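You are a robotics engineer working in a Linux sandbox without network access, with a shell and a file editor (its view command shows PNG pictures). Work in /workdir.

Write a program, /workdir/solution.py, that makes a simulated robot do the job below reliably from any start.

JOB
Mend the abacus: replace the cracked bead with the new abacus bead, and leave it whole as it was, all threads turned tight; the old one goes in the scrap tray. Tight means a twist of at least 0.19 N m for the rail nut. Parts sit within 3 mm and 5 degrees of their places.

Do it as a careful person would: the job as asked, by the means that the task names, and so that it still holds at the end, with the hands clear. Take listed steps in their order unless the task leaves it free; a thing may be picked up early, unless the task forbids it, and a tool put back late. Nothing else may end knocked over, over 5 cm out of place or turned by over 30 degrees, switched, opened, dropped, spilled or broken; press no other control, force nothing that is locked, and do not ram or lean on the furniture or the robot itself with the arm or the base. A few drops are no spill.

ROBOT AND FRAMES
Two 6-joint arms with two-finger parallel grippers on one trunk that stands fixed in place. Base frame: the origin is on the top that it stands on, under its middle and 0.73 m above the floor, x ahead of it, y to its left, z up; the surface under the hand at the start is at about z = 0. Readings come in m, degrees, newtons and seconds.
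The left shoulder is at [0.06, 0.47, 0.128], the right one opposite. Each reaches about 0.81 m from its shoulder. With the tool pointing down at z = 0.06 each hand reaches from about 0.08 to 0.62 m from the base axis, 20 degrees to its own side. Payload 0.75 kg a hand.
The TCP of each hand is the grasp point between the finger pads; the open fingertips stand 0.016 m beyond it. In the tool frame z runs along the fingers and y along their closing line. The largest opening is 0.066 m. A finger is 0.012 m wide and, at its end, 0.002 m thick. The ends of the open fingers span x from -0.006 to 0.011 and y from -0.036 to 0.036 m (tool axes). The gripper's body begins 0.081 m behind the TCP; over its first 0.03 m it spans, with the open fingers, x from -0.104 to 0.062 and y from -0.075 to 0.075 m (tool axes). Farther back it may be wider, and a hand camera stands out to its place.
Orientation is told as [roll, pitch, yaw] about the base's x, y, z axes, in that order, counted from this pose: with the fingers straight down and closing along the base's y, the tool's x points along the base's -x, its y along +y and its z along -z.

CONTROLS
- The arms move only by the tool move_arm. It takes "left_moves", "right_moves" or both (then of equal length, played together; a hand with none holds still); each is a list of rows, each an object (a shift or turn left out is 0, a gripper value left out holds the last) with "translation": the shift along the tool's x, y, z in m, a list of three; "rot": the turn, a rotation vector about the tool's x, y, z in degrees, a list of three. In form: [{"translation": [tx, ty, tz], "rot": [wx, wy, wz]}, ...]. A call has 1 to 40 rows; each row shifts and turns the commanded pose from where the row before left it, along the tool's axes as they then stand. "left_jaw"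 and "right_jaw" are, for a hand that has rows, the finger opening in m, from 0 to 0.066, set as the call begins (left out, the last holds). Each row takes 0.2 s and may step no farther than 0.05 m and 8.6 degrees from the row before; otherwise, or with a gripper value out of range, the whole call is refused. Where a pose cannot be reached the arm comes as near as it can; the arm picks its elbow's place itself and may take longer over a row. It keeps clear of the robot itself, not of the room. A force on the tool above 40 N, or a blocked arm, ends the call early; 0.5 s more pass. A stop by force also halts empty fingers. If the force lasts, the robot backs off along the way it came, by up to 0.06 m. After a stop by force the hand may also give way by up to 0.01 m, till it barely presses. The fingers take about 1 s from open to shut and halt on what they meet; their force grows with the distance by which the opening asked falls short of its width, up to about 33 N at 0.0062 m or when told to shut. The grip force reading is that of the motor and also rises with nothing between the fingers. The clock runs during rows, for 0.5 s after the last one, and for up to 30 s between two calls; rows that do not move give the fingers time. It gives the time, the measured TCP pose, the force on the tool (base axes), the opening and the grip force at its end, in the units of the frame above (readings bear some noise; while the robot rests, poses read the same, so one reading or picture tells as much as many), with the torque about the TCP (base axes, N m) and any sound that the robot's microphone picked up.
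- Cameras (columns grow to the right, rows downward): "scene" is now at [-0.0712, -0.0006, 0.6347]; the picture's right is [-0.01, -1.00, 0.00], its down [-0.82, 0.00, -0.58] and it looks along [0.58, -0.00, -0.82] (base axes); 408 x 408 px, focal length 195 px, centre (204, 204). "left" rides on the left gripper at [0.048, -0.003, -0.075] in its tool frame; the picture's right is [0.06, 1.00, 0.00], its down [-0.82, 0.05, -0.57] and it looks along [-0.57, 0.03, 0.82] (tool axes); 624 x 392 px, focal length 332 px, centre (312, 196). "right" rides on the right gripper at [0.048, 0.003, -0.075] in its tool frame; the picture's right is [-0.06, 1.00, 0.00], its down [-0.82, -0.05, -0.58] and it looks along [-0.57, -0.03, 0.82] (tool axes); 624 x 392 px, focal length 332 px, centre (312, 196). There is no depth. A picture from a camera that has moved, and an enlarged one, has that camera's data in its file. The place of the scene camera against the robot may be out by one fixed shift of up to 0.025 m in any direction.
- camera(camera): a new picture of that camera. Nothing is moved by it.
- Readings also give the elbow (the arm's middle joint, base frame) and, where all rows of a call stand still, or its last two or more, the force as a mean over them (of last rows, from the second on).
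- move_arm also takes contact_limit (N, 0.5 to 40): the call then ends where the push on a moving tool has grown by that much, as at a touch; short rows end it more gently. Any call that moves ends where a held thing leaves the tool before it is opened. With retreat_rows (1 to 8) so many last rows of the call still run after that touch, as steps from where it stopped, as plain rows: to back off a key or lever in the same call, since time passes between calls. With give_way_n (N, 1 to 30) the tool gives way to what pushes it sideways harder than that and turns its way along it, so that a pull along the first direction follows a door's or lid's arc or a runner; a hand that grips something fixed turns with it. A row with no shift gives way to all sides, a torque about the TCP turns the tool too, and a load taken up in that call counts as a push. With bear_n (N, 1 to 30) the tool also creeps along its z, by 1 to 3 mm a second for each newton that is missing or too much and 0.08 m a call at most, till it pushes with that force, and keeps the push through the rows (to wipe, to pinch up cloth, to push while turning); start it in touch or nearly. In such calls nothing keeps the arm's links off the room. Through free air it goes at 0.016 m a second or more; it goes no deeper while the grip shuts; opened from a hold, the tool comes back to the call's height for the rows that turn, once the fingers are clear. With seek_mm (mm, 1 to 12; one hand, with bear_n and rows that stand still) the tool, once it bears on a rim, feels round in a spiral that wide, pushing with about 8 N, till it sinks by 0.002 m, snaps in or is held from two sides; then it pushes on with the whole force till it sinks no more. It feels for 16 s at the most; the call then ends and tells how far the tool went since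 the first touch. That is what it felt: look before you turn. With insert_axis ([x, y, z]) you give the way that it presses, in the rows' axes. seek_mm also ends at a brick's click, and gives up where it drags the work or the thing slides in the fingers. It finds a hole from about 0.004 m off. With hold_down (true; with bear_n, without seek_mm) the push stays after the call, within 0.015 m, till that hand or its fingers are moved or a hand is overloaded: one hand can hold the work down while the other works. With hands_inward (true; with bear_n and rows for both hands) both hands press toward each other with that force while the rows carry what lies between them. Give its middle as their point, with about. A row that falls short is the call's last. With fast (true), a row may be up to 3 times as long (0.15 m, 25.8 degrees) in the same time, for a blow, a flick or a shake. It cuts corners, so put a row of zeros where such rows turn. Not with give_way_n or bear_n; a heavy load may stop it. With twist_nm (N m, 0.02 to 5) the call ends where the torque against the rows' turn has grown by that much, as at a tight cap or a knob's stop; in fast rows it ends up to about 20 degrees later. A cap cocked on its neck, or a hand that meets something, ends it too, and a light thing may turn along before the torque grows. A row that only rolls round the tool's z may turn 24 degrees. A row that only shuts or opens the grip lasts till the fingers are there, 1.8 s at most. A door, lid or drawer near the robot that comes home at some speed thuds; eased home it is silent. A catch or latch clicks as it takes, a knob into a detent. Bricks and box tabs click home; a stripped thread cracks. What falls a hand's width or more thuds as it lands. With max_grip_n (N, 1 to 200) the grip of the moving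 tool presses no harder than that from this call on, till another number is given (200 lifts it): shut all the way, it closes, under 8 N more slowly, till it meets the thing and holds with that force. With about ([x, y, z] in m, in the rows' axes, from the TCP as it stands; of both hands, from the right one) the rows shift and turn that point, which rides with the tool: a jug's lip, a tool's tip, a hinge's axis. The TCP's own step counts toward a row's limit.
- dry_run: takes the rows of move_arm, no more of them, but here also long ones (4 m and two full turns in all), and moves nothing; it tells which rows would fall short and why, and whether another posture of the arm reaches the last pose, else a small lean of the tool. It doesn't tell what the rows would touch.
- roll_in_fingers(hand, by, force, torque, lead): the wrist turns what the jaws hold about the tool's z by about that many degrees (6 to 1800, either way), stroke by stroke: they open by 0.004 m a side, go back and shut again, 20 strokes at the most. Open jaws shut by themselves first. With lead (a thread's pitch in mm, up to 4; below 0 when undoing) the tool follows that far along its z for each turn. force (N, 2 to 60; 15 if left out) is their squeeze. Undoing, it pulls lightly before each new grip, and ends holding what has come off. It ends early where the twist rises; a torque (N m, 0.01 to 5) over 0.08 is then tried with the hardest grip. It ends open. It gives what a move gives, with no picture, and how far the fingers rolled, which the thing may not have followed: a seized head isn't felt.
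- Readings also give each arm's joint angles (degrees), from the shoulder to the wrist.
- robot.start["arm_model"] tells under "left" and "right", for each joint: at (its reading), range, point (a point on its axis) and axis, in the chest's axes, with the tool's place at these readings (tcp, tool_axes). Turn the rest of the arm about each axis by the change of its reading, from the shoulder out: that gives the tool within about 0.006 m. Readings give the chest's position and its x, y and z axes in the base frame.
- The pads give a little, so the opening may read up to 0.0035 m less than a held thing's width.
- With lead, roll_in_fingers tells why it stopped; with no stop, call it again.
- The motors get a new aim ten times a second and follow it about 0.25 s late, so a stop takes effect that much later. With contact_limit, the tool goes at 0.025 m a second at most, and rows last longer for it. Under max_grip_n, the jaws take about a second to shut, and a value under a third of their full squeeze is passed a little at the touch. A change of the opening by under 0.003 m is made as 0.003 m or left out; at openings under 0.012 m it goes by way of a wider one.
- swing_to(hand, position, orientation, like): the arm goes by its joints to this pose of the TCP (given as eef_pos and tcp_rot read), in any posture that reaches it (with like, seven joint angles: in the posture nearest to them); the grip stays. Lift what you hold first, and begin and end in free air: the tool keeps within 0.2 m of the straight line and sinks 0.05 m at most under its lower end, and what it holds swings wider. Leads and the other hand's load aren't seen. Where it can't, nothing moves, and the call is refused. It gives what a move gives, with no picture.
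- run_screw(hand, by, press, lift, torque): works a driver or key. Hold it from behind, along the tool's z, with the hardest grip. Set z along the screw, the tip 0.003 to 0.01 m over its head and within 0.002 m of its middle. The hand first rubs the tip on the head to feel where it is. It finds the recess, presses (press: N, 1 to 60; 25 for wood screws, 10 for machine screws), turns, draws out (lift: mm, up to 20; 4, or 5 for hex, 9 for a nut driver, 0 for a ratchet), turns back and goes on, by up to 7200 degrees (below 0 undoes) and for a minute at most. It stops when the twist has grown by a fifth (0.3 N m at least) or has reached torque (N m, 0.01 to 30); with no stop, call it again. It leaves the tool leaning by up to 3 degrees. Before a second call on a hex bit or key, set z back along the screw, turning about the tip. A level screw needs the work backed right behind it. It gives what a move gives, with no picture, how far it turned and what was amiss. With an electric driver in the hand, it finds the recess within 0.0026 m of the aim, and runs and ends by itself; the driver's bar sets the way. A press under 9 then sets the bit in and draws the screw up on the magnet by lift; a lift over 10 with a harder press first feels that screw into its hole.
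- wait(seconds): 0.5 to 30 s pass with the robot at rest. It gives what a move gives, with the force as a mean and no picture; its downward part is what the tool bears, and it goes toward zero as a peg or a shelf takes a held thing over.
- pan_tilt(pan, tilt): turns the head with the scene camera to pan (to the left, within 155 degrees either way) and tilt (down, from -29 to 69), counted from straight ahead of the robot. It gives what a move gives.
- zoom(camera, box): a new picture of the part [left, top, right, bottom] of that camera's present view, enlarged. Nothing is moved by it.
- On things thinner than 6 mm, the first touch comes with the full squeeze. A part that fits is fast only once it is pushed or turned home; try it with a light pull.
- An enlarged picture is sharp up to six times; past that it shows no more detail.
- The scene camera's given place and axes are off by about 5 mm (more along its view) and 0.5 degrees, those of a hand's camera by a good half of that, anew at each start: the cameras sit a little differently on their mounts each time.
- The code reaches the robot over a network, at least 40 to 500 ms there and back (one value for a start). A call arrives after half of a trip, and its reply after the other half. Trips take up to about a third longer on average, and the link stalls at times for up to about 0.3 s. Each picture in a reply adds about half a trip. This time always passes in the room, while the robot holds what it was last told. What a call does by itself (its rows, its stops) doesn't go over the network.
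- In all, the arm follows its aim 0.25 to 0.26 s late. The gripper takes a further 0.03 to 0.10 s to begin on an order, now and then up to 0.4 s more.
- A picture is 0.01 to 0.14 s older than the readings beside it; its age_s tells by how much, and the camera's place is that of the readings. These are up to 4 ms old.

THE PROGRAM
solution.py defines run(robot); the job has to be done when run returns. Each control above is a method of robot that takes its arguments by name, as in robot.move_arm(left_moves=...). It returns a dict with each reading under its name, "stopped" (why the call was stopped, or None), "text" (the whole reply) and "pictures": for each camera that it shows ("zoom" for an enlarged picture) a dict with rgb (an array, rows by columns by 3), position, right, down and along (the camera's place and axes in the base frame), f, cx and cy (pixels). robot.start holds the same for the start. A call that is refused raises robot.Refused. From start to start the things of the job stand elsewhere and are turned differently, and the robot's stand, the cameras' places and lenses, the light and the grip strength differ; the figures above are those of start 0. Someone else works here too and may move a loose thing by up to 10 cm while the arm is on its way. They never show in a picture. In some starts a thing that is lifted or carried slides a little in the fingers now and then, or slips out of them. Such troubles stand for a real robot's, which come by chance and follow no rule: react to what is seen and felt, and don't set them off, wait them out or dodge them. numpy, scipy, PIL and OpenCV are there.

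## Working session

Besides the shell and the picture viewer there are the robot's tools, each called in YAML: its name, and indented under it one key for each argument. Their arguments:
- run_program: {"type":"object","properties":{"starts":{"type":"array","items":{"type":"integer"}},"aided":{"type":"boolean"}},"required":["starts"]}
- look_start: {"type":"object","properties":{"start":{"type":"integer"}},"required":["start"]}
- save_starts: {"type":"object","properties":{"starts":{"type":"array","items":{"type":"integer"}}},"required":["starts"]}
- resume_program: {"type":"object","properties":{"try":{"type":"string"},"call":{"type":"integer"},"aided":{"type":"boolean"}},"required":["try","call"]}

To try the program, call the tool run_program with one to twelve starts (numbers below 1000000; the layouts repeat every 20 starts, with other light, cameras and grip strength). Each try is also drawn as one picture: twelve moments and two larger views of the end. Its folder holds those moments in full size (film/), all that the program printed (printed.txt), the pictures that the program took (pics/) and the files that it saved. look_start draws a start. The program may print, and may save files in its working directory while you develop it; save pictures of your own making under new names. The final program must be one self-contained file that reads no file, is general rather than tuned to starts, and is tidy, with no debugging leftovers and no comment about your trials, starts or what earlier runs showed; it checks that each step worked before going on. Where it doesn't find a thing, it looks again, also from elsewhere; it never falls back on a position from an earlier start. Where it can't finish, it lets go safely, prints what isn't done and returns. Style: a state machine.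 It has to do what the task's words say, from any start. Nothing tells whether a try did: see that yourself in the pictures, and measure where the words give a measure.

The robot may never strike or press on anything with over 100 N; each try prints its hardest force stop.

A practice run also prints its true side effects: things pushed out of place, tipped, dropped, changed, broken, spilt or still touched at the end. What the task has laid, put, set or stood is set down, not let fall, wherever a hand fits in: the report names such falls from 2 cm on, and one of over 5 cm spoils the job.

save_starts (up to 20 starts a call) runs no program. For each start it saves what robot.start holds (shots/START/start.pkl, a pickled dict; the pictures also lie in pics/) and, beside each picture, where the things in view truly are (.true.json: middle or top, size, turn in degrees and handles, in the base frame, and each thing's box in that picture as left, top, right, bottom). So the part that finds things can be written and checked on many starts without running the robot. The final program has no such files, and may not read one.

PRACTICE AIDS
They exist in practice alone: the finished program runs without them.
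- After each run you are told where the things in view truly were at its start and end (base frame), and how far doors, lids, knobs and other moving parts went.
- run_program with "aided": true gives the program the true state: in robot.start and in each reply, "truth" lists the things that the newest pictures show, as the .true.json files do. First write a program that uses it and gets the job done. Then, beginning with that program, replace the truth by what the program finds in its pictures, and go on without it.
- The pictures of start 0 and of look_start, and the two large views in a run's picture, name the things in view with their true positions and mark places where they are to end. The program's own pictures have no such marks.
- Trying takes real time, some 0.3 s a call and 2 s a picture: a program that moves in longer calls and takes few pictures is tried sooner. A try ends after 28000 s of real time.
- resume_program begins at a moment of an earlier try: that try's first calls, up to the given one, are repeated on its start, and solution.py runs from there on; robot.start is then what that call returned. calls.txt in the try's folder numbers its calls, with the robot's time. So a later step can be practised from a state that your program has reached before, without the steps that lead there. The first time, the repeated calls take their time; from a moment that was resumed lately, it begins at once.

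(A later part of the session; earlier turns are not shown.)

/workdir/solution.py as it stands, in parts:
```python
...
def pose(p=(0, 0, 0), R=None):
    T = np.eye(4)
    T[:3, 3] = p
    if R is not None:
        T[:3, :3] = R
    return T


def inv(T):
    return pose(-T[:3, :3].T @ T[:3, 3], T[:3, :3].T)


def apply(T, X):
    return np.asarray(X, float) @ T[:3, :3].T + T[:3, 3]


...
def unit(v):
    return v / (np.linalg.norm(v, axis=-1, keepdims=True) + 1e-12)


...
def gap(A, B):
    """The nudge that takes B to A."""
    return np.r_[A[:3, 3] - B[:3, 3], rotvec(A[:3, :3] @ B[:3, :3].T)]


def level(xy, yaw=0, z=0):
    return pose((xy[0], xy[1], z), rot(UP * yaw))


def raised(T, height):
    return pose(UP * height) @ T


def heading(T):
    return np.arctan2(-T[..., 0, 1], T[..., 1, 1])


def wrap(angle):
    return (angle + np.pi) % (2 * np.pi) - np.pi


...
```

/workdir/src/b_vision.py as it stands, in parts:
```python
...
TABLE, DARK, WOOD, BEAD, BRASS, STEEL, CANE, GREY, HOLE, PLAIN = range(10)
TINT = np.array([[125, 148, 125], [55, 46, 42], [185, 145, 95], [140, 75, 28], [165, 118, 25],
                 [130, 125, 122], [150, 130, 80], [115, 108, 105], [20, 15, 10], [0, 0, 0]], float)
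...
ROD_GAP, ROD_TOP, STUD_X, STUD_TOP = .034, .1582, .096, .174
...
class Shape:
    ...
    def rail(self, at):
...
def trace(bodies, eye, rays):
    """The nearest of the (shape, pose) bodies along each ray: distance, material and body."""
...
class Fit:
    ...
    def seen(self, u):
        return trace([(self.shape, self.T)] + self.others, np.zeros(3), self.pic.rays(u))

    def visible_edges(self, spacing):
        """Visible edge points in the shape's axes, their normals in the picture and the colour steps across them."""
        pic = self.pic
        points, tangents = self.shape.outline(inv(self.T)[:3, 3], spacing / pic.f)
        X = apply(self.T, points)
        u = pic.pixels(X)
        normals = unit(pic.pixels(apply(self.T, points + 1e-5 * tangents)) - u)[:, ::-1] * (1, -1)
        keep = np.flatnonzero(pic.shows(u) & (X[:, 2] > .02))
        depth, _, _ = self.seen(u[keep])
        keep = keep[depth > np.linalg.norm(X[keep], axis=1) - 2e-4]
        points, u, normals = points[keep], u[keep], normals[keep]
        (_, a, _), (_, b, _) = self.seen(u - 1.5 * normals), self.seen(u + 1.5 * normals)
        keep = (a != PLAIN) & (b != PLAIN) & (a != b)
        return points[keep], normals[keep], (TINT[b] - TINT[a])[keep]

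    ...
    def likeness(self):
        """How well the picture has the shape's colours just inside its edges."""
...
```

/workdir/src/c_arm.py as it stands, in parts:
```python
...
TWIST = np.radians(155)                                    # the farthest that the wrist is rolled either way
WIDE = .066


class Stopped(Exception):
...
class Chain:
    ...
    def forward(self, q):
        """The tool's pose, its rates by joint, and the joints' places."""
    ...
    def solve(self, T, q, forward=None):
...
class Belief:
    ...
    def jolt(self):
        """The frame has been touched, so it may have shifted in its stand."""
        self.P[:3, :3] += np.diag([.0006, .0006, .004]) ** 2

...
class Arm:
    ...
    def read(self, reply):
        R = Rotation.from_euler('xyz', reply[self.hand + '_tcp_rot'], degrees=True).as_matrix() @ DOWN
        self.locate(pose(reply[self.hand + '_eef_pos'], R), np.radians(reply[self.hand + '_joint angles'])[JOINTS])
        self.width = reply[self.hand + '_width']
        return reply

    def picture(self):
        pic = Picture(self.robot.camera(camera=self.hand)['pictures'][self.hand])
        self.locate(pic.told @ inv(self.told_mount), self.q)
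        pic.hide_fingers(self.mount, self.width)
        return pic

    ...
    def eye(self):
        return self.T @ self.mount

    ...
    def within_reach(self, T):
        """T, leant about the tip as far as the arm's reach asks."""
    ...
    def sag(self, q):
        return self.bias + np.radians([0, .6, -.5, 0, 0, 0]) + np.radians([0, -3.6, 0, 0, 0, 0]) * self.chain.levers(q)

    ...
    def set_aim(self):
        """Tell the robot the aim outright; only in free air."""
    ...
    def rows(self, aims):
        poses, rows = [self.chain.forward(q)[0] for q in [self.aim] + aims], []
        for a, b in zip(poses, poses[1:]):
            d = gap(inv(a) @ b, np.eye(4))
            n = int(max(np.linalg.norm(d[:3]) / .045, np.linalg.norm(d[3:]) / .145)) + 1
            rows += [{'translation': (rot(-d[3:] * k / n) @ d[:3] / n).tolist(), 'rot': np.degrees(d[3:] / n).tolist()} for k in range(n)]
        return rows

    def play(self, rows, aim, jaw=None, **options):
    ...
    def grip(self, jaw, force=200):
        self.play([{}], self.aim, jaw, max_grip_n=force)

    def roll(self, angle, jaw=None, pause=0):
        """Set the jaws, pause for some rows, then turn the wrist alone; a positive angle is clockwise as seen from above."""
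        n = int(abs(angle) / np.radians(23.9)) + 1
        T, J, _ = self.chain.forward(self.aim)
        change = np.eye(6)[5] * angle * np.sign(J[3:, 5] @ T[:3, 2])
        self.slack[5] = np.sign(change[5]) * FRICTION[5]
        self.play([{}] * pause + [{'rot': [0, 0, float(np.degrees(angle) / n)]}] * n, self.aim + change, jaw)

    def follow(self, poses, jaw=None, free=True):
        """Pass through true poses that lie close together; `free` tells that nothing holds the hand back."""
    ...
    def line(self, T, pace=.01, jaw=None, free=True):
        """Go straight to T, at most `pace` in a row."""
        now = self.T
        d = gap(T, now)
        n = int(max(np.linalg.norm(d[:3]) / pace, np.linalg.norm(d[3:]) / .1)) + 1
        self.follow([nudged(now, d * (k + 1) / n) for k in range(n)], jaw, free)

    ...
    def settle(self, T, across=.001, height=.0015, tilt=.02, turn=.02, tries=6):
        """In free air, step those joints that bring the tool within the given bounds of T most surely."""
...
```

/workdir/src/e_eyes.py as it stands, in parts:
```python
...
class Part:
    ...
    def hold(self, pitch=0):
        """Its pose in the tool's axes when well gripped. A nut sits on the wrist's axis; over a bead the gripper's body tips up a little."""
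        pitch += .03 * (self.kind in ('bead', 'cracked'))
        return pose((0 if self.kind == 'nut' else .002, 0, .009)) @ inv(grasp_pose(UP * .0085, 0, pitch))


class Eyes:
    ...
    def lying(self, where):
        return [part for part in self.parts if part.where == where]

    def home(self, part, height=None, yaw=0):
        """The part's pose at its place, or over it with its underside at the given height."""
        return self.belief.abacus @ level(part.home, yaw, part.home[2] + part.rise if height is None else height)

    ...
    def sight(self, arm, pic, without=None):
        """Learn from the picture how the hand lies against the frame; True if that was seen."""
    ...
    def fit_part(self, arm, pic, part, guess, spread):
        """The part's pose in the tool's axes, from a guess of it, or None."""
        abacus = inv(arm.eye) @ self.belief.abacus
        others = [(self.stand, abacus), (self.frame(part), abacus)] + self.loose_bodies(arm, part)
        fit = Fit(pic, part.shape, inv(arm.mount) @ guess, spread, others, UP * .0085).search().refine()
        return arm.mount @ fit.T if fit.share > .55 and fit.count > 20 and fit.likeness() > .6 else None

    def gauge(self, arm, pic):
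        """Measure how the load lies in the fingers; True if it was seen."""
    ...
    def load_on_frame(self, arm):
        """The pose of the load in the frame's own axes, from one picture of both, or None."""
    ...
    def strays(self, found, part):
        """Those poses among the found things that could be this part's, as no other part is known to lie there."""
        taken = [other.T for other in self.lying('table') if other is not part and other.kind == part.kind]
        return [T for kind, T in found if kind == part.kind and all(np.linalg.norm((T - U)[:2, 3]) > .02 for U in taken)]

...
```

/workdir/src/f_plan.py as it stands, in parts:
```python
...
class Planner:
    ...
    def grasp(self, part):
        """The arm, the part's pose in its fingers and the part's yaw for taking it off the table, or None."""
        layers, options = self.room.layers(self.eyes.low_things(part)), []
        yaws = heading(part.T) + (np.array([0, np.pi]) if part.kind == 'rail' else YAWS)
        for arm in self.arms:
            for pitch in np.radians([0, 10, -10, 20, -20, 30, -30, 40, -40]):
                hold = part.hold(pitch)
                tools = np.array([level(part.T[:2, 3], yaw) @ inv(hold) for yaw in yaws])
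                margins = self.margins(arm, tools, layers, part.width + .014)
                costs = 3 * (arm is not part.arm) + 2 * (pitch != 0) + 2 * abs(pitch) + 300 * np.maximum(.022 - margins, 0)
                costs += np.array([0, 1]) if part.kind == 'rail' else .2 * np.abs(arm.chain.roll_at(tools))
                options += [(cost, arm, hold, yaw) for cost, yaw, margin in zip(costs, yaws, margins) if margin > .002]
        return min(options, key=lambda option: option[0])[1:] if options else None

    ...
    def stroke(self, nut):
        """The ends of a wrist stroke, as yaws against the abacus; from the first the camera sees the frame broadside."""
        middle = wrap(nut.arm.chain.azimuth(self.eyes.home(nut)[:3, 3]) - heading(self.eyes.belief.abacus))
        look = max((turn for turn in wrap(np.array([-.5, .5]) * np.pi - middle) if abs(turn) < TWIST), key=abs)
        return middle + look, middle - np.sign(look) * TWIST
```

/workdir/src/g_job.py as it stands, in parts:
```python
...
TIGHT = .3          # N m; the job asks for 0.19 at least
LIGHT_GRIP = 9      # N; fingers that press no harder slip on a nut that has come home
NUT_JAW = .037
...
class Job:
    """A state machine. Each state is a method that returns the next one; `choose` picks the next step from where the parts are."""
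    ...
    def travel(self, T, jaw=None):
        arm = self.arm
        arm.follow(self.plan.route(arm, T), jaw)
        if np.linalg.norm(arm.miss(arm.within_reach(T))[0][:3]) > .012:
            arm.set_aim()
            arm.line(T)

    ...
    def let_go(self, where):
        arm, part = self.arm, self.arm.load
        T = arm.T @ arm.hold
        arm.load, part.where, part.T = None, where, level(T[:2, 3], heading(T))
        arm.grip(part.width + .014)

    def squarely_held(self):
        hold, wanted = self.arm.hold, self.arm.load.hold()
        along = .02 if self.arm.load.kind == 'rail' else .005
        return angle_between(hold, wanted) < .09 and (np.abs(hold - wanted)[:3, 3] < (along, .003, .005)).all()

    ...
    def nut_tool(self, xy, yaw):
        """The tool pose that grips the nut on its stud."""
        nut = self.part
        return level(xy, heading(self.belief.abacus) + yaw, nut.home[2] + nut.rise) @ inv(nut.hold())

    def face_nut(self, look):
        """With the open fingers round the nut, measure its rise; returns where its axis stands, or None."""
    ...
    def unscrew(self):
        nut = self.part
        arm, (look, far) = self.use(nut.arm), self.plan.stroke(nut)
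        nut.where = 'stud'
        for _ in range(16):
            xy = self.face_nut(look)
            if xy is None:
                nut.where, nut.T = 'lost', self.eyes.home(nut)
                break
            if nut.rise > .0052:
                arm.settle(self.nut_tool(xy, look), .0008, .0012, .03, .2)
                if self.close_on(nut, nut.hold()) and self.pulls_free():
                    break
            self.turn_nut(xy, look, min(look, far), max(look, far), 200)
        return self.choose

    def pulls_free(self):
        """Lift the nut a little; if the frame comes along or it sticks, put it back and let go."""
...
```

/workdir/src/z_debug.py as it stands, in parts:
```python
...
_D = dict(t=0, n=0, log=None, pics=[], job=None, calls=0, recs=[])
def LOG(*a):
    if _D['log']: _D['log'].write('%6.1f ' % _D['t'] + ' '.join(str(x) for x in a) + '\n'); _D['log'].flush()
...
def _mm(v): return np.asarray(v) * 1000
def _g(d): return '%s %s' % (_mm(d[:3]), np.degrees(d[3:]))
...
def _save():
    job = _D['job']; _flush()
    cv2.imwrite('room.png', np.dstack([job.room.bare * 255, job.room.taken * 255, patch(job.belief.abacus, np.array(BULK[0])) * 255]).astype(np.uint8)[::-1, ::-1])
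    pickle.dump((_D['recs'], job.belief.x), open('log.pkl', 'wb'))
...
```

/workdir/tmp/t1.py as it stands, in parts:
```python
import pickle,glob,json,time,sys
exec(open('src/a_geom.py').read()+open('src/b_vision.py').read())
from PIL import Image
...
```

View /workdir/tmp/a.png

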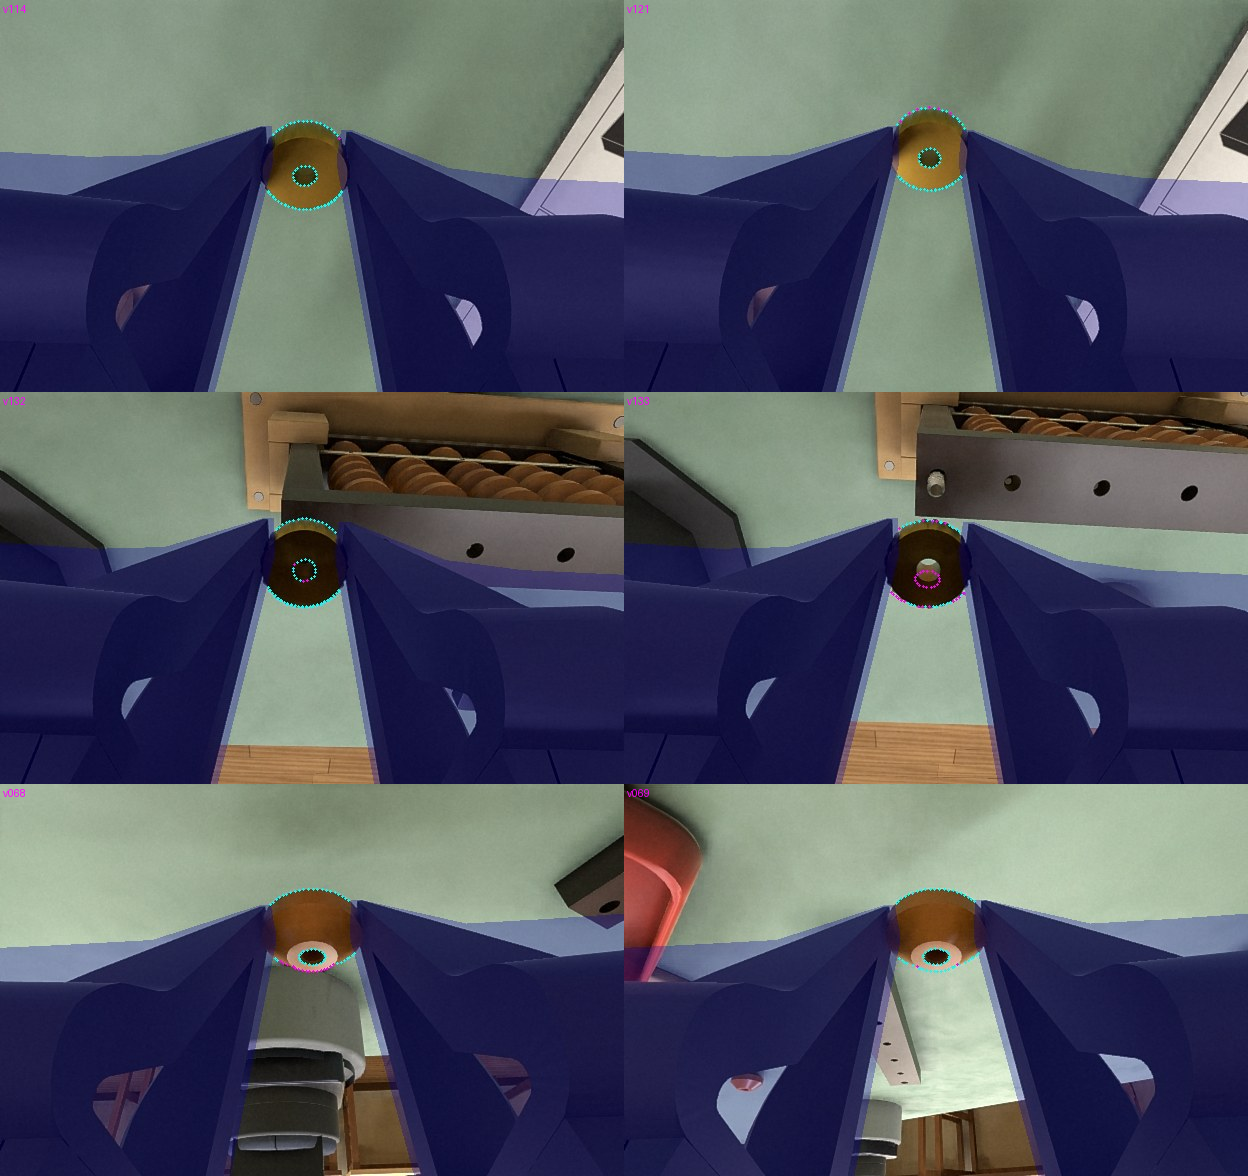

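```bash
cd /workdir; python3 - <<'E'
import re
def sub(f,a,b,n=1):
    s=open(f).read(); assert s.count(a)>=1,(f,a); open(f,'w').write(s.replace(a,b) if n==0 else s.replace(a,b,n))
sub('src/b_vision.py',"        return points[keep], normals[keep], (TINT[b] - TINT[a])[keep]","        return points[keep], normals[keep], ((TINT[b] - TINT[a]) * ((a != GREY) & (b != GREY))[:, None])[keep]")
sub('src/e_eyes.py',"if fit.share > .55 and fit.count > 20 and fit.likeness() > .6 else None","if fit.share > .55 and fit.count > 20 and fit.share + fit.likeness() > 1.17 else None")
sub('src/e_eyes.py','''        taken = [other.T for other in self.lying('table') if other is not part and other.kind == part.kind]
        return [T for kind, T in found if kind == part.kind and all(np.linalg.norm((T - U)[:2, 3]) > .02 for U in taken)]''',
'''        taken = [X[:2] for other in self.lying('table') if other is not part and other.kind in (part.kind, 'rail') for X in apply(other.T, other.spine)]
        return [T for kind, T in found if kind == part.kind and all(np.linalg.norm(T[:2, 3] - xy) > .022 for xy in taken)]''')
sub('src/e_eyes.py','''        """Its pose in the tool's axes when well gripped. A nut sits on the wrist's axis; over a bead the gripper's body tips up a little."""''',
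'''        """Its pose in the tool's axes when it lies amid the pads. Over a bead the gripper's body tips up a little."""''')
sub('src/e_eyes.py',"pose((0 if self.kind == 'nut' else .002, 0, .009))","pose((PAD_X, 0, .009))")
sub('src/c_arm.py',"WIDE = .066\n","WIDE = .066\nPAD_X = .002                                               # how far the middle of the pads lies off the wrist's axis\n")
sub('src/f_plan.py',"[0, 10, -10, 20, -20, 30, -30, 40, -40]","[0, 10, -10, 20, -20, 30, -30]")
sub('src/f_plan.py',"2 * abs(pitch) + 300 * np.maximum(.022 - margins, 0)","2 * abs(pitch) + 200 * np.maximum(.02 - margins, 0)")
sub('src/g_job.py','''        """The tool pose that grips the nut on its stud."""
        nut = self.part
        return level(xy, heading(self.belief.abacus) + yaw, nut.home[2] + nut.rise) @ inv(nut.hold())''',
'''        """The tool pose that has the nut on the wrist's axis, and the fingertips well over the rail."""
        nut = self.part
        return level(xy, heading(self.belief.abacus) + yaw, nut.home[2] + max(nut.rise, .003)) @ inv(nut.hold()) @ pose((PAD_X, 0, 0))''')
sub('src/g_job.py','''        for _ in range(16):
            xy = self.face_nut(look)
            if xy is None:
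                nut.where, nut.T = 'lost', self.eyes.home(nut)
                break
            if nut.rise > .0052:
                arm.settle(self.nut_tool(xy, look), .0008, .0012, .03, .2)''','''        for _ in range(16):
            before, xy = nut.rise, self.face_nut(look)
            if xy is None:
                nut.where, nut.T = 'lost', self.eyes.home(nut)
                break
            if nut.rise > (.0052 if nut.rise > before + .0003 else .0043):
                arm.settle(self.nut_tool(xy, look) @ pose((-PAD_X, 0, 0)), .0008, .0012, .03, .2)''')
E
cat > src/x_insert.py <<'E'


# ================= experiment: ways of inserting, and the torque of tightening
import zlib
def TXT(r): return ' '.join(l for l in r['text'].split('\n') if not any(l.startswith(p) for p in ('left_','right_','time_s','chest','head')))[:420]
class Trial(Job):
    n = 0; picked = False; measured = False
    def choose(self):
        if not self.cracked: return Job.choose(self)
        if not self.picked:
            self.picked = True
            self.assembly[0].where = 'gone'
            self.nut = self.eyes.nuts[int(abs(self.robot.start['left_eef_pos'][0]) * 1e4) % 3 > 0]
        self.part = nut = self.nut
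        if nut.where == 'abacus' and self.n == 0: return self.unscrew
        if nut.where == 'lost': return self.search
        if nut.where == 'table': return self.pick_up
        if nut.where == 'stud': return self.unscrew if self.n < 15 else self.seat
        if nut.where == 'hand': return self.trial if self.squarely_held() and self.arm is nut.arm else self.set_down
        return self.finish
    def curve(self, step, n, name, most=9):
        arm = self.arm; out = []
        for k in range(n):
            q0 = arm.q[5]
            T, J, _ = arm.chain.forward(arm.aim)
            arm.aim = arm.aim + np.eye(6)[5] * np.radians(step) * np.sign(J[3:, 5] @ T[:3, 2])
            r = arm.read(self.robot.move_arm(**{arm.hand + '_moves': [{'rot': [0, 0, step]}]}))
            m = np.array(r[arm.hand + '_moment']) @ arm.T[:3, 2]
            out.append('%.0f:%.2f/%.1f' % (np.degrees(arm.q[5]), m, np.degrees(arm.aim[5] - arm.q[5])))
            if 'crack' in r['text'] or 'heard' in r['text']: LOG('   SOUND', TXT(r))
            if abs(m) > most: break
        LOG('CURVE', name, ' '.join(out))
    def turn_nut(self, xy, look, start, end, force, push=0):
        if not self.measured:
            self.measured = True; arm = self.arm
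            arm.roll(np.sign(wrap(look - (start + end) / 2)) * 1.5)
            self.curve(-4, 3, 'free'); self.curve(4, 3, 'free')
            arm.settle(self.nut_tool(xy, look - np.sign(wrap(look - (start + end) / 2)) * 1.5), .001, .0012, .03, .3, tries=4)
            arm.grip(0); self.curve(-3, 14, 'first undo'); arm.grip(NUT_JAW)
            arm.roll(wrap(heading(arm.T) - heading(self.belief.abacus) - look))
        Job.turn_nut(self, xy, look, start, end, force, push)
    def where(self):
        return (inv(self.belief.abacus) @ self.arm.T @ self.arm.hold)[:3, 3] - (*self.part.home[:2], STUD_TOP)
    def trial(self):
        arm, part, eyes = self.arm, self.part, self.eyes
        yaw = self.plan.stroke(part)[0]
        tool = lambda height, shift=(0, 0, 0): eyes.home(part, height, yaw) @ pose(shift) @ inv(arm.hold)
        if np.linalg.norm(arm.miss(tool(part.entry))[0][:2]) > .01: self.travel(tool(part.entry + .014, (.015, 0, 0)))
        else: arm.line(tool(part.entry + .014, (.015, 0, 0)))
        pic = arm.picture()
        if not eyes.gauge(arm, pic) or not self.squarely_held(): return self.set_down
        eyes.sight(arm, pic)
        self.n += 1; way = self.n % 3; t0 = _D['t']; trace = []; hold0 = arm.hold
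        arm.line(tool(part.entry + .008))
        sunk = lambda: self.where()[2] < -.003
        note = lambda: trace.append(str(_mm(self.where()).round(1)))
        if way == 0:
            arm.settle(tool(part.entry + .004), .001, .0015, .02, .1, tries=3); note()
            arm.line(tool(part.entry - .001), .003, free=False); note()
            lag = arm.aim - arm.q
            r = arm.read(self.robot.move_arm(**{arm.hand + '_moves': [{}] * 2}, bear_n=6, seek_mm=4)); note()
            LOG('   SEEK', TXT(r))
            arm.aim = arm.q + arm.sag(arm.q)
            arm.read(self.robot.wait(seconds=.5)); note()
        elif way == 1:
            arm.settle(tool(part.entry + .004), .001, .0015, .02, .1, tries=3); note()
            arm.line(tool(part.entry - .004), .003, free=False); note()
            for k in range(10):
                if sunk(): break
                miss, J = arm.miss(arm.within_reach(tool(part.entry - .004)))
                lateral = np.hypot(*miss[:2])
                want = np.r_[unit(miss[:2]) * min(.0025, 1.5 * lateral), -.001 * (lateral < .0012 or self.where()[2] > 0), 0, 0, 0]
                w = np.array([1, 1, 1, .03, .03, .03])[:, None]
                A = J * w
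                change = np.linalg.solve(A.T @ A + np.diag([.003, .03, .03, .0003, .0003, .003]), A.T @ want)
                change *= np.linalg.norm(want[:3]) / np.linalg.norm((J @ change)[:3])
                arm.play(arm.rows([arm.aim + change]), arm.aim + change); note()
        else:
            shift = np.zeros(3)
            for k in range(7):
                arm.follow([pose(shift) @ tool(part.entry + h) for h in ((.004, .008, .008) if k else ()) + (.005, .002, -.001, -.004)], free=False); note()
                if sunk(): break
                shift[:2] += .8 * arm.miss(tool(part.entry))[0][:2]
        ok = sunk(); seen = eyes.load_on_frame(arm)
        LOG('TRIAL', 'seek slide peck'.split()[way], ok, '%.1fs' % (_D['t'] - t0), 'seen', None if seen is None else _mm(seen[2, 3] - STUD_TOP).round(1), 'moved', _g(gap(arm.hold, hold0)), ' '.join(trace))
        if ok and self.n >= 15:
            part.rise = (arm.T @ arm.hold)[2, 3] - part.home[2]
            self.let_go('stud'); return self.seat
        if ok: self.pulls_free()
        else: arm.line(tool(part.entry + .012), .005, free=False)
        if way == 0 and arm.load:
            LOG('   AFTER', _mm(self.where())); arm.set_aim()
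        self.belief.jolt()
        return self.choose
    def seat(self):
        nut, arm = self.part, self.arm
        look, far = self.plan.stroke(nut); low = 0
        for _ in range(14):
            xy = self.face_nut(look)
            low += nut.rise < .0012
            if low >= 3: break
            self.turn_nut(xy, look, max(look, far), min(look, far), LIGHT_GRIP, push=.002 * (nut.rise > .0045))
        middle = (look + far) / 2
        for k in range(4):
            arm.roll(wrap(heading(arm.T) - heading(self.belief.abacus) - middle) if k else (look - far) / 2)
            arm.settle(self.nut_tool(xy, middle), .0008, .0012, .03, .3)
            lag = arm.aim - arm.q; t0 = _D['t']; T0 = arm.T
            r = arm.read(self.robot.roll_in_fingers(hand=arm.hand, by=200, force=20, torque=TIGHT, lead=1))
            LOG('ROLL %.0fs' % (_D['t'] - t0), _g(gap(arm.T, T0)), r['stopped'], TXT(r), list(r) if k == 0 else '')
            arm.aim = arm.q + lag
            arm.line(raised(arm.T, .02), jaw=NUT_JAW, free=False); arm.set_aim()
            arm.line(self.nut_tool(xy, wrap(heading(arm.T) - heading(self.belief.abacus))))
            if r['stopped']: break
        arm.roll(wrap(heading(arm.T) - heading(self.belief.abacus) - middle))
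        arm.settle(self.nut_tool(xy, middle), .0008, .0012, .03, .3)
        arm.grip(0); self.curve(-3, 14, 'undo'); self.curve(4, 30, 'on', 1.3); arm.grip(NUT_JAW)
        arm.line(raised(arm.T, .03)); nut.where = 'done'
        return self.finish
def run(robot):
    _D['log'] = open('log.txt', 'w'); _D['job'] = job = Trial(robot)
    try: job.run()
    except Exception: LOG(traceback.format_exc()); print(traceback.format_exc()[-700:])
    finally: _save()
    print('t %.0f stops %d' % (_D['t'], job.stops))
E
cat build.sh; ./build.sh src/z_debug.py src/x_insert.py; python3 -c "import solution"; tail -3 solution.py
```

```text
#!/bin/sh
# ./build.sh            -> final program;  ./build.sh src/z_debug.py [more] -> with logging
cd /workdir; cat src/[a-g]_*.py "$@" > solution.py; python3 -m py_compile solution.py
    except Exception: LOG(traceback.format_exc()); print(traceback.format_exc()[-700:])
    finally: _save()
    print('t %.0f stops %d' % (_D['t'], job.stops))
```

run_program:
  starts: [0,3,4,5,12,14]
  aided: true

```text
start 0: the program ran to its end; ended at 564 s after 405 calls; force stops 1, the hardest at 53 N; side effects: none; picture: runs/012_start0/film.png
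truly, at the start (base frame, m): abacus bead middle [0.338, 0.168, 0.033], turned -90.0 degrees; abacus bead middle [0.338, 0.134, 0.033], turned -90.0 degrees; abacus bead middle [0.338, 0.1, 0.033], turned -90.0 degrees; abacus bead middle [0.338, 0.066, 0.033], turned -90.0 degrees; abacus bead middle [0.338, 0.032, 0.033], turned -90.0 degrees; abacus beam middle [0.338, 0.1, 0.059], turned -90.0 degrees; abacus bead middle [0.338, 0.168, 0.074], turned -90.0 degrees; abacus bead middle [0.338, 0.168, 0.091], turned -90.0 degrees; abacus bead middle [0.338, 0.168, 0.108], turned -90.0 degrees; abacus bead middle [0.338, 0.168, 0.125], turned -90.0 degrees; abacus bead middle [0.338, 0.134, 0.074], turned -90.0 degrees; abacus bead middle [0.338, 0.134, 0.091], turned -90.0 degrees; abacus bead middle [0.338, 0.134, 0.108], turned -90.0 degrees; abacus bead middle [0.338, 0.134, 0.125], turned -90.0 degrees; abacus bead middle [0.338, 0.1, 0.074], turned -90.0 degrees; abacus bead middle [0.196, -0.002, 0.009], turned 164.0 degrees
truly, at the end (base frame, m): abacus bead middle [0.338, 0.168, 0.033], turned -92.0 degrees; abacus bead middle [0.338, 0.134, 0.033], turned -91.0 degrees; abacus bead middle [0.338, 0.1, 0.033], turned -90.0 degrees; abacus bead middle [0.337, 0.066, 0.033], turned -90.0 degrees; abacus bead middle [0.338, 0.031, 0.033], turned -90.0 degrees; abacus beam middle [0.338, 0.1, 0.059], turned -90.0 degrees; abacus bead middle [0.338, 0.167, 0.074], turned -89.0 degrees; abacus bead middle [0.338, 0.167, 0.091], turned -88.0 degrees; abacus bead middle [0.338, 0.167, 0.108], turned -88.0 degrees; abacus bead middle [0.338, 0.168, 0.125], turned -86.0 degrees; abacus bead middle [0.338, 0.133, 0.074], turned -90.0 degrees; abacus bead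 middle [0.338, 0.133, 0.091], turned -90.0 degrees; abacus bead middle [0.338, 0.133, 0.108], turned -90.0 degrees; abacus bead middle [0.337, 0.134, 0.125], turned -88.0 degrees; abacus bead middle [0.338, 0.099, 0.074], turned -91.0 degrees; abacus bead middle [0.196, -0.002, 0.009], turned 164.0 degrees
Not done, as the far rail nut was not found: the new bead is not in its place; the far rail nut is not in its place; the cracked bead is not in the scrap tray.
t 564 stops 2

start 3: the program ran to its end; ended at 580 s after 439 calls; force stops 0; side effects: none; picture: runs/012_start3/film.png
truly, at the start (base frame, m): abacus beam middle [0.188, 0.15, 0.059], turned -90.0 degrees; abacus bead middle [0.264, 0.007, 0.009], turned 92.0 degrees; abacus rail middle [0.188, 0.15, 0.156], turned -90.0 degrees; rail nut middle [0.188, 0.246, 0.17], turned -90.0 degrees; rail nut middle [0.188, 0.054, 0.17], turned -90.0 degrees; soroban scrap top [0.255, -0.092, 0.004], turned 166.0 degrees; leaflet middle [0.51, 0.445, 0.133], turned -84.0 degrees; abacus frame middle [0.188, 0.15, 0.091], turned -90.0 degrees; polish tin middle [0.538, -0.37, 0.013], turned -90.0 degrees
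truly, at the end (base frame, m): abacus bead middle [0.188, 0.219, 0.033], turned -91.0 degrees; abacus bead middle [0.188, 0.185, 0.033], turned -90.0 degrees; abacus bead middle [0.187, 0.15, 0.033], turned -90.0 degrees; abacus bead middle [0.187, 0.116, 0.033], turned -90.0 degrees; abacus bead middle [0.187, 0.082, 0.033], turned -89.0 degrees; abacus beam middle [0.187, 0.15, 0.059], turned -90.0 degrees; abacus bead middle [0.187, 0.219, 0.074], turned -90.0 degrees; abacus bead middle [0.187, 0.219, 0.091], turned -91.0 degrees; abacus bead middle [0.187, 0.219, 0.108], turned -91.0 degrees; abacus bead middle [0.187, 0.184, 0.074], turned -90.0 degrees; abacus bead middle [0.187, 0.184, 0.091], turned -90.0 degrees; abacus bead middle [0.187, 0.185, 0.108], turned -90.0 degrees; abacus bead middle [0.187, 0.184, 0.125], turned -89.0 degrees; abacus bead middle [0.187, 0.15, 0.074], turned -91.0 degrees; abacus bead middle [0.264, 0.007, 0.009], turned 92.0 degrees; abacus bead middle [0.187, 0.151, 0.108], turned -90.0 degrees
 Job.turn_nut(self, xy, look, start, end, force, push)
    ~~~~~~~~~~~~^^^^^^^^^^^^^^^^^^^^^^^^^^^^^^^^^^^^^^^^^
  File "solution.py", line 1358, in turn_nut
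    arm.settle(self.nut_tool(xy, start), .001, .0012, .03, .2, tries=4)
               ~~~~~~~~~~~~~^^^^^^^^^^^
  File "solution.py", line 1331, in nut_tool
    return level(xy, heading(self.belief.abacus) + yaw, nut.home[2] + max(nut.rise, .003)) @ inv(nut.hold()) @ pose((PAD_X, 0, 0))
           ~~~~~^^^^^^^^^^^^^^^^^^^^^^^^^^^^^^^^^^^^^^^^^^^^^^^^^^^^^^^^^^^^^^^^^^^^^^^^^^
  File "solution.py", line 49, in level
    return pose((xy[0], xy[1], z), rot(UP * yaw))
                 ~~^^^
TypeError: 'NoneType' object is not subscriptable

t 580 stops 0

start 4: the program ran to its end; ended at 628 s after 415 calls; force stops 0; side effects: none; picture: runs/012_start4/film.png
truly, at the start (base frame, m): abacus bead middle [0.288, 0.068, 0.033], turned -90.0 degrees; abacus bead middle [0.288, 0.034, 0.033], turned -90.0 degrees; abacus beam middle [0.288, 0.0, 0.059], turned -90.0 degrees; abacus bead middle [0.288, 0.068, 0.074], turned -90.0 degrees; abacus bead middle [0.288, 0.068, 0.091], turned -90.0 degrees; abacus bead middle [0.288, 0.068, 0.108], turned -90.0 degrees; abacus bead middle [0.288, 0.068, 0.125], turned -90.0 degrees; abacus bead middle [0.288, 0.034, 0.074], turned -90.0 degrees; abacus bead middle [0.288, 0.034, 0.091], turned -90.0 degrees; abacus bead middle [0.288, 0.034, 0.108], turned -90.0 degrees; abacus bead middle [0.288, 0.034, 0.125], turned -90.0 degrees; abacus bead middle [0.288, 0.0, 0.074], turned -90.0 degrees; abacus bead middle [0.13, -0.023, 0.009], turned -77.0 degrees; abacus bead middle [0.288, 0.0, 0.108], turned -90.0 degrees; abacus bead middle [0.288, 0.0, 0.125], turned -90.0 degrees; abacus bead middle [0.288, -0.034, 0.074], turned -90.0 degrees
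truly, at the end (base frame, m): abacus bead middle [0.288, 0.068, 0.033], turned -90.0 degrees; abacus bead middle [0.288, 0.033, 0.033], turned -90.0 degrees; abacus bead middle [0.288, -0.001, 0.033], turned -89.0 degrees; abacus bead middle [0.288, -0.035, 0.033], turned -89.0 degrees; abacus bead middle [0.288, -0.069, 0.033], turned -89.0 degrees; abacus beam middle [0.288, 0.0, 0.059], turned -90.0 degrees; abacus bead middle [0.287, 0.067, 0.074], turned -90.0 degrees; abacus bead middle [0.288, 0.067, 0.091], turned -90.0 degrees; abacus bead middle [0.288, 0.067, 0.108], turned -90.0 degrees; abacus bead middle [0.288, 0.067, 0.125], turned -90.0 degrees; abacus bead middle [0.288, 0.033, 0.074], turned -91.0 degrees; abacus bead middle [0.288, 0.033, 0.091], turned -91.0 degrees; abacus bead middle [0.288, 0.033, 0.108], turned -91.0 degrees; abacus bead middle [0.288, 0.034, 0.125], turned -91.0 degrees; abacus bead middle [0.288, 0.0, 0.074], turned -90.0 degrees; abacus bead middle [0.13, -0.023, 0.009], turned -77.0 degrees
The abacus is mended, its nuts are tight, and the cracked bead is in the scrap tray.
t 628 stops 0

start 5: the program ran to its end; ended at 218 s after 145 calls; force stops 0; side effects: none; picture: runs/012_start5/film.png
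truly, at the start (base frame, m): abacus bead middle [0.338, 0.218, 0.033], turned -90.0 degrees; abacus bead middle [0.338, 0.184, 0.033], turned -90.0 degrees; abacus bead middle [0.338, 0.15, 0.033], turned -90.0 degrees; abacus bead middle [0.338, 0.116, 0.033], turned -90.0 degrees; abacus bead middle [0.338, 0.082, 0.033], turned -90.0 degrees; abacus beam middle [0.338, 0.15, 0.059], turned -90.0 degrees; abacus bead middle [0.338, 0.218, 0.074], turned -90.0 degrees; abacus bead middle [0.338, 0.218, 0.091], turned -90.0 degrees; abacus bead middle [0.338, 0.218, 0.108], turned -90.0 degrees; abacus bead middle [0.338, 0.218, 0.125], turned -90.0 degrees; abacus bead middle [0.338, 0.184, 0.074], turned -90.0 degrees; abacus bead middle [0.338, 0.184, 0.091], turned -90.0 degrees; abacus bead middle [0.338, 0.184, 0.108], turned -90.0 degrees; abacus bead middle [0.338, 0.184, 0.125], turned -90.0 degrees; abacus bead middle [0.338, 0.15, 0.074], turned -90.0 degrees; abacus bead middle [0.248, 0.188, 0.009], turned -62.0 degrees
truly, at the end (base frame, m): abacus bead middle [0.338, 0.219, 0.033], turned -90.0 degrees; abacus bead middle [0.338, 0.185, 0.033], turned -90.0 degrees; abacus bead middle [0.338, 0.151, 0.033], turned -90.0 degrees; abacus bead middle [0.338, 0.116, 0.033], turned -90.0 degrees; abacus bead middle [0.338, 0.082, 0.033], turned -90.0 degrees; abacus beam middle [0.338, 0.15, 0.059], turned -90.0 degrees; abacus bead middle [0.338, 0.218, 0.125], turned -90.0 degrees; abacus bead middle [0.339, 0.184, 0.125], turned -90.0 degrees; abacus bead middle [0.248, 0.188, 0.009], turned -62.0 degrees; abacus bead middle [0.338, 0.15, 0.125], turned -90.0 degrees; abacus bead middle [0.338, 0.116, 0.074], turned -90.0 degrees; abacus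 bead middle [0.338, 0.116, 0.091], turned -90.0 degrees; abacus bead middle [0.338, 0.116, 0.125], turned -90.0 degrees; abacus bead middle [0.338, 0.082, 0.074], turned -90.0 degrees; abacus bead middle [0.338, 0.082, 0.091], turned -90.0 degrees; abacus bead middle [0.338, 0.082, 0.108], turned -90.0 degrees
Not done, as the far rail nut was not found: the new bead is not in its place; the far rail nut is not in its place; the cracked bead is not in the scrap tray.
t 218 stops 1

start 12: the program ran to its end; ended at 448 s after 253 calls; force stops 0; side effects: none; picture: runs/012_start12/film.png
truly, at the start (base frame, m): abacus beam middle [0.238, 0.05, 0.059], turned -90.0 degrees; abacus bead middle [0.238, 0.118, 0.125], turned -90.0 degrees; abacus bead middle [0.238, 0.084, 0.125], turned -90.0 degrees; abacus bead middle [0.14, -0.198, 0.009], turned -6.0 degrees; abacus bead middle [0.238, 0.05, 0.125], turned -90.0 degrees; abacus bead middle [0.238, 0.016, 0.125], turned -90.0 degrees; abacus bead middle [0.238, -0.018, 0.125], turned -90.0 degrees; abacus rail middle [0.238, 0.05, 0.156], turned -90.0 degrees; rail nut middle [0.238, 0.146, 0.17], turned -90.0 degrees; rail nut middle [0.238, -0.046, 0.17], turned -90.0 degrees; soroban scrap top [0.302, -0.162, 0.004], turned -74.0 degrees; abacus frame middle [0.238, 0.05, 0.091], turned -90.0 degrees; scrap tray middle [0.302, -0.162, 0.013], turned -74.0 degrees; leaflet middle [0.546, 0.211, 0.133], turned -87.0 degrees
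truly, at the end (base frame, m): abacus bead middle [0.238, 0.118, 0.037], turned -90.0 degrees; abacus bead middle [0.238, 0.084, 0.036], turned -90.0 degrees; abacus bead middle [0.238, 0.05, 0.035], turned -90.0 degrees; abacus bead middle [0.238, 0.016, 0.035], turned -90.0 degrees; abacus bead middle [0.238, -0.018, 0.034], turned -90.0 degrees; abacus beam middle [0.239, 0.049, 0.062], turned -90.0 degrees; abacus bead middle [0.239, 0.117, 0.078], turned -90.0 degrees; abacus bead middle [0.24, 0.116, 0.095], turned -90.0 degrees; abacus bead middle [0.24, 0.116, 0.112], turned -90.0 degrees; abacus bead middle [0.24, 0.115, 0.129], turned -90.0 degrees; abacus bead middle [0.239, 0.083, 0.077], turned -90.0 degrees; abacus bead middle [0.239, 0.082, 0.094], turned -90.0 degrees; abacus bead middle [0.24, 0.082, 0.111], turned -90.0 degrees; abacus bead middle [0.24, 0.082, 0.128], turned -90.0 degrees; abacus bead middle [0.239, 0.049, 0.076], turned -90.0 degrees; abacus bead middle [0.14, -0.198, 0.009], turned -6.0 degrees
Not done, as the far rail nut was not found: the new bead is not in its place; the far rail nut is not in its place; the cracked bead is not in the scrap tray.
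t 448 stops 1

start 14: the program ran to its end; ended at 565 s after 400 calls; force stops 0; side effects: none; picture: runs/012_start14/film.png
truly, at the start (base frame, m): abacus beam middle [0.188, 0.1, 0.059], turned -90.0 degrees; abacus bead middle [0.188, 0.168, 0.074], turned -90.0 degrees; abacus bead middle [0.188, 0.168, 0.091], turned -90.0 degrees; abacus bead middle [0.188, 0.168, 0.108], turned -90.0 degrees; abacus bead middle [0.188, 0.168, 0.125], turned -90.0 degrees; abacus bead middle [0.188, 0.134, 0.108], turned -90.0 degrees; abacus bead middle [0.188, 0.134, 0.125], turned -90.0 degrees; abacus bead middle [0.099, -0.097, 0.009], turned 170.0 degrees; abacus bead middle [0.188, 0.1, 0.108], turned -90.0 degrees; abacus bead middle [0.188, 0.1, 0.125], turned -90.0 degrees; abacus bead middle [0.188, 0.066, 0.108], turned -90.0 degrees; abacus bead middle [0.188, 0.066, 0.125], turned -90.0 degrees; abacus bead middle [0.188, 0.032, 0.125], turned -90.0 degrees; abacus rail middle [0.188, 0.1, 0.156], turned -90.0 degrees; rail nut middle [0.188, 0.196, 0.17], turned -90.0 degrees; rail nut middle [0.188, 0.004, 0.17], turned -90.0 degrees
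truly, at the end (base frame, m): abacus bead middle [0.189, 0.168, 0.033], turned -90.0 degrees; abacus bead middle [0.189, 0.133, 0.033], turned -90.0 degrees; abacus bead middle [0.189, 0.099, 0.033], turned -90.0 degrees; abacus bead middle [0.189, 0.065, 0.033], turned -90.0 degrees; abacus bead middle [0.189, 0.031, 0.033], turned -90.0 degrees; abacus beam middle [0.189, 0.099, 0.059], turned -90.0 degrees; abacus bead middle [0.189, 0.167, 0.074], turned -90.0 degrees; abacus bead middle [0.189, 0.168, 0.091], turned -90.0 degrees; abacus bead middle [0.189, 0.167, 0.108], turned -90.0 degrees; abacus bead middle [0.189, 0.167, 0.125], turned -90.0 degrees; abacus bead middle [0.189, 0.133, 0.074], turned -90.0 degrees; abacus bead middle [0.189, 0.133, 0.091], turned -90.0 degrees; abacus bead middle [0.189, 0.133, 0.108], turned -90.0 degrees; abacus bead middle [0.189, 0.134, 0.125], turned -90.0 degrees; abacus bead middle [0.189, 0.099, 0.074], turned -90.0 degrees; abacus bead middle [0.099, -0.097, 0.009], turned 170.0 degrees
The abacus is mended, its nuts are tight, and the cracked bead is in the scrap tray.
t 565 stops 0
```

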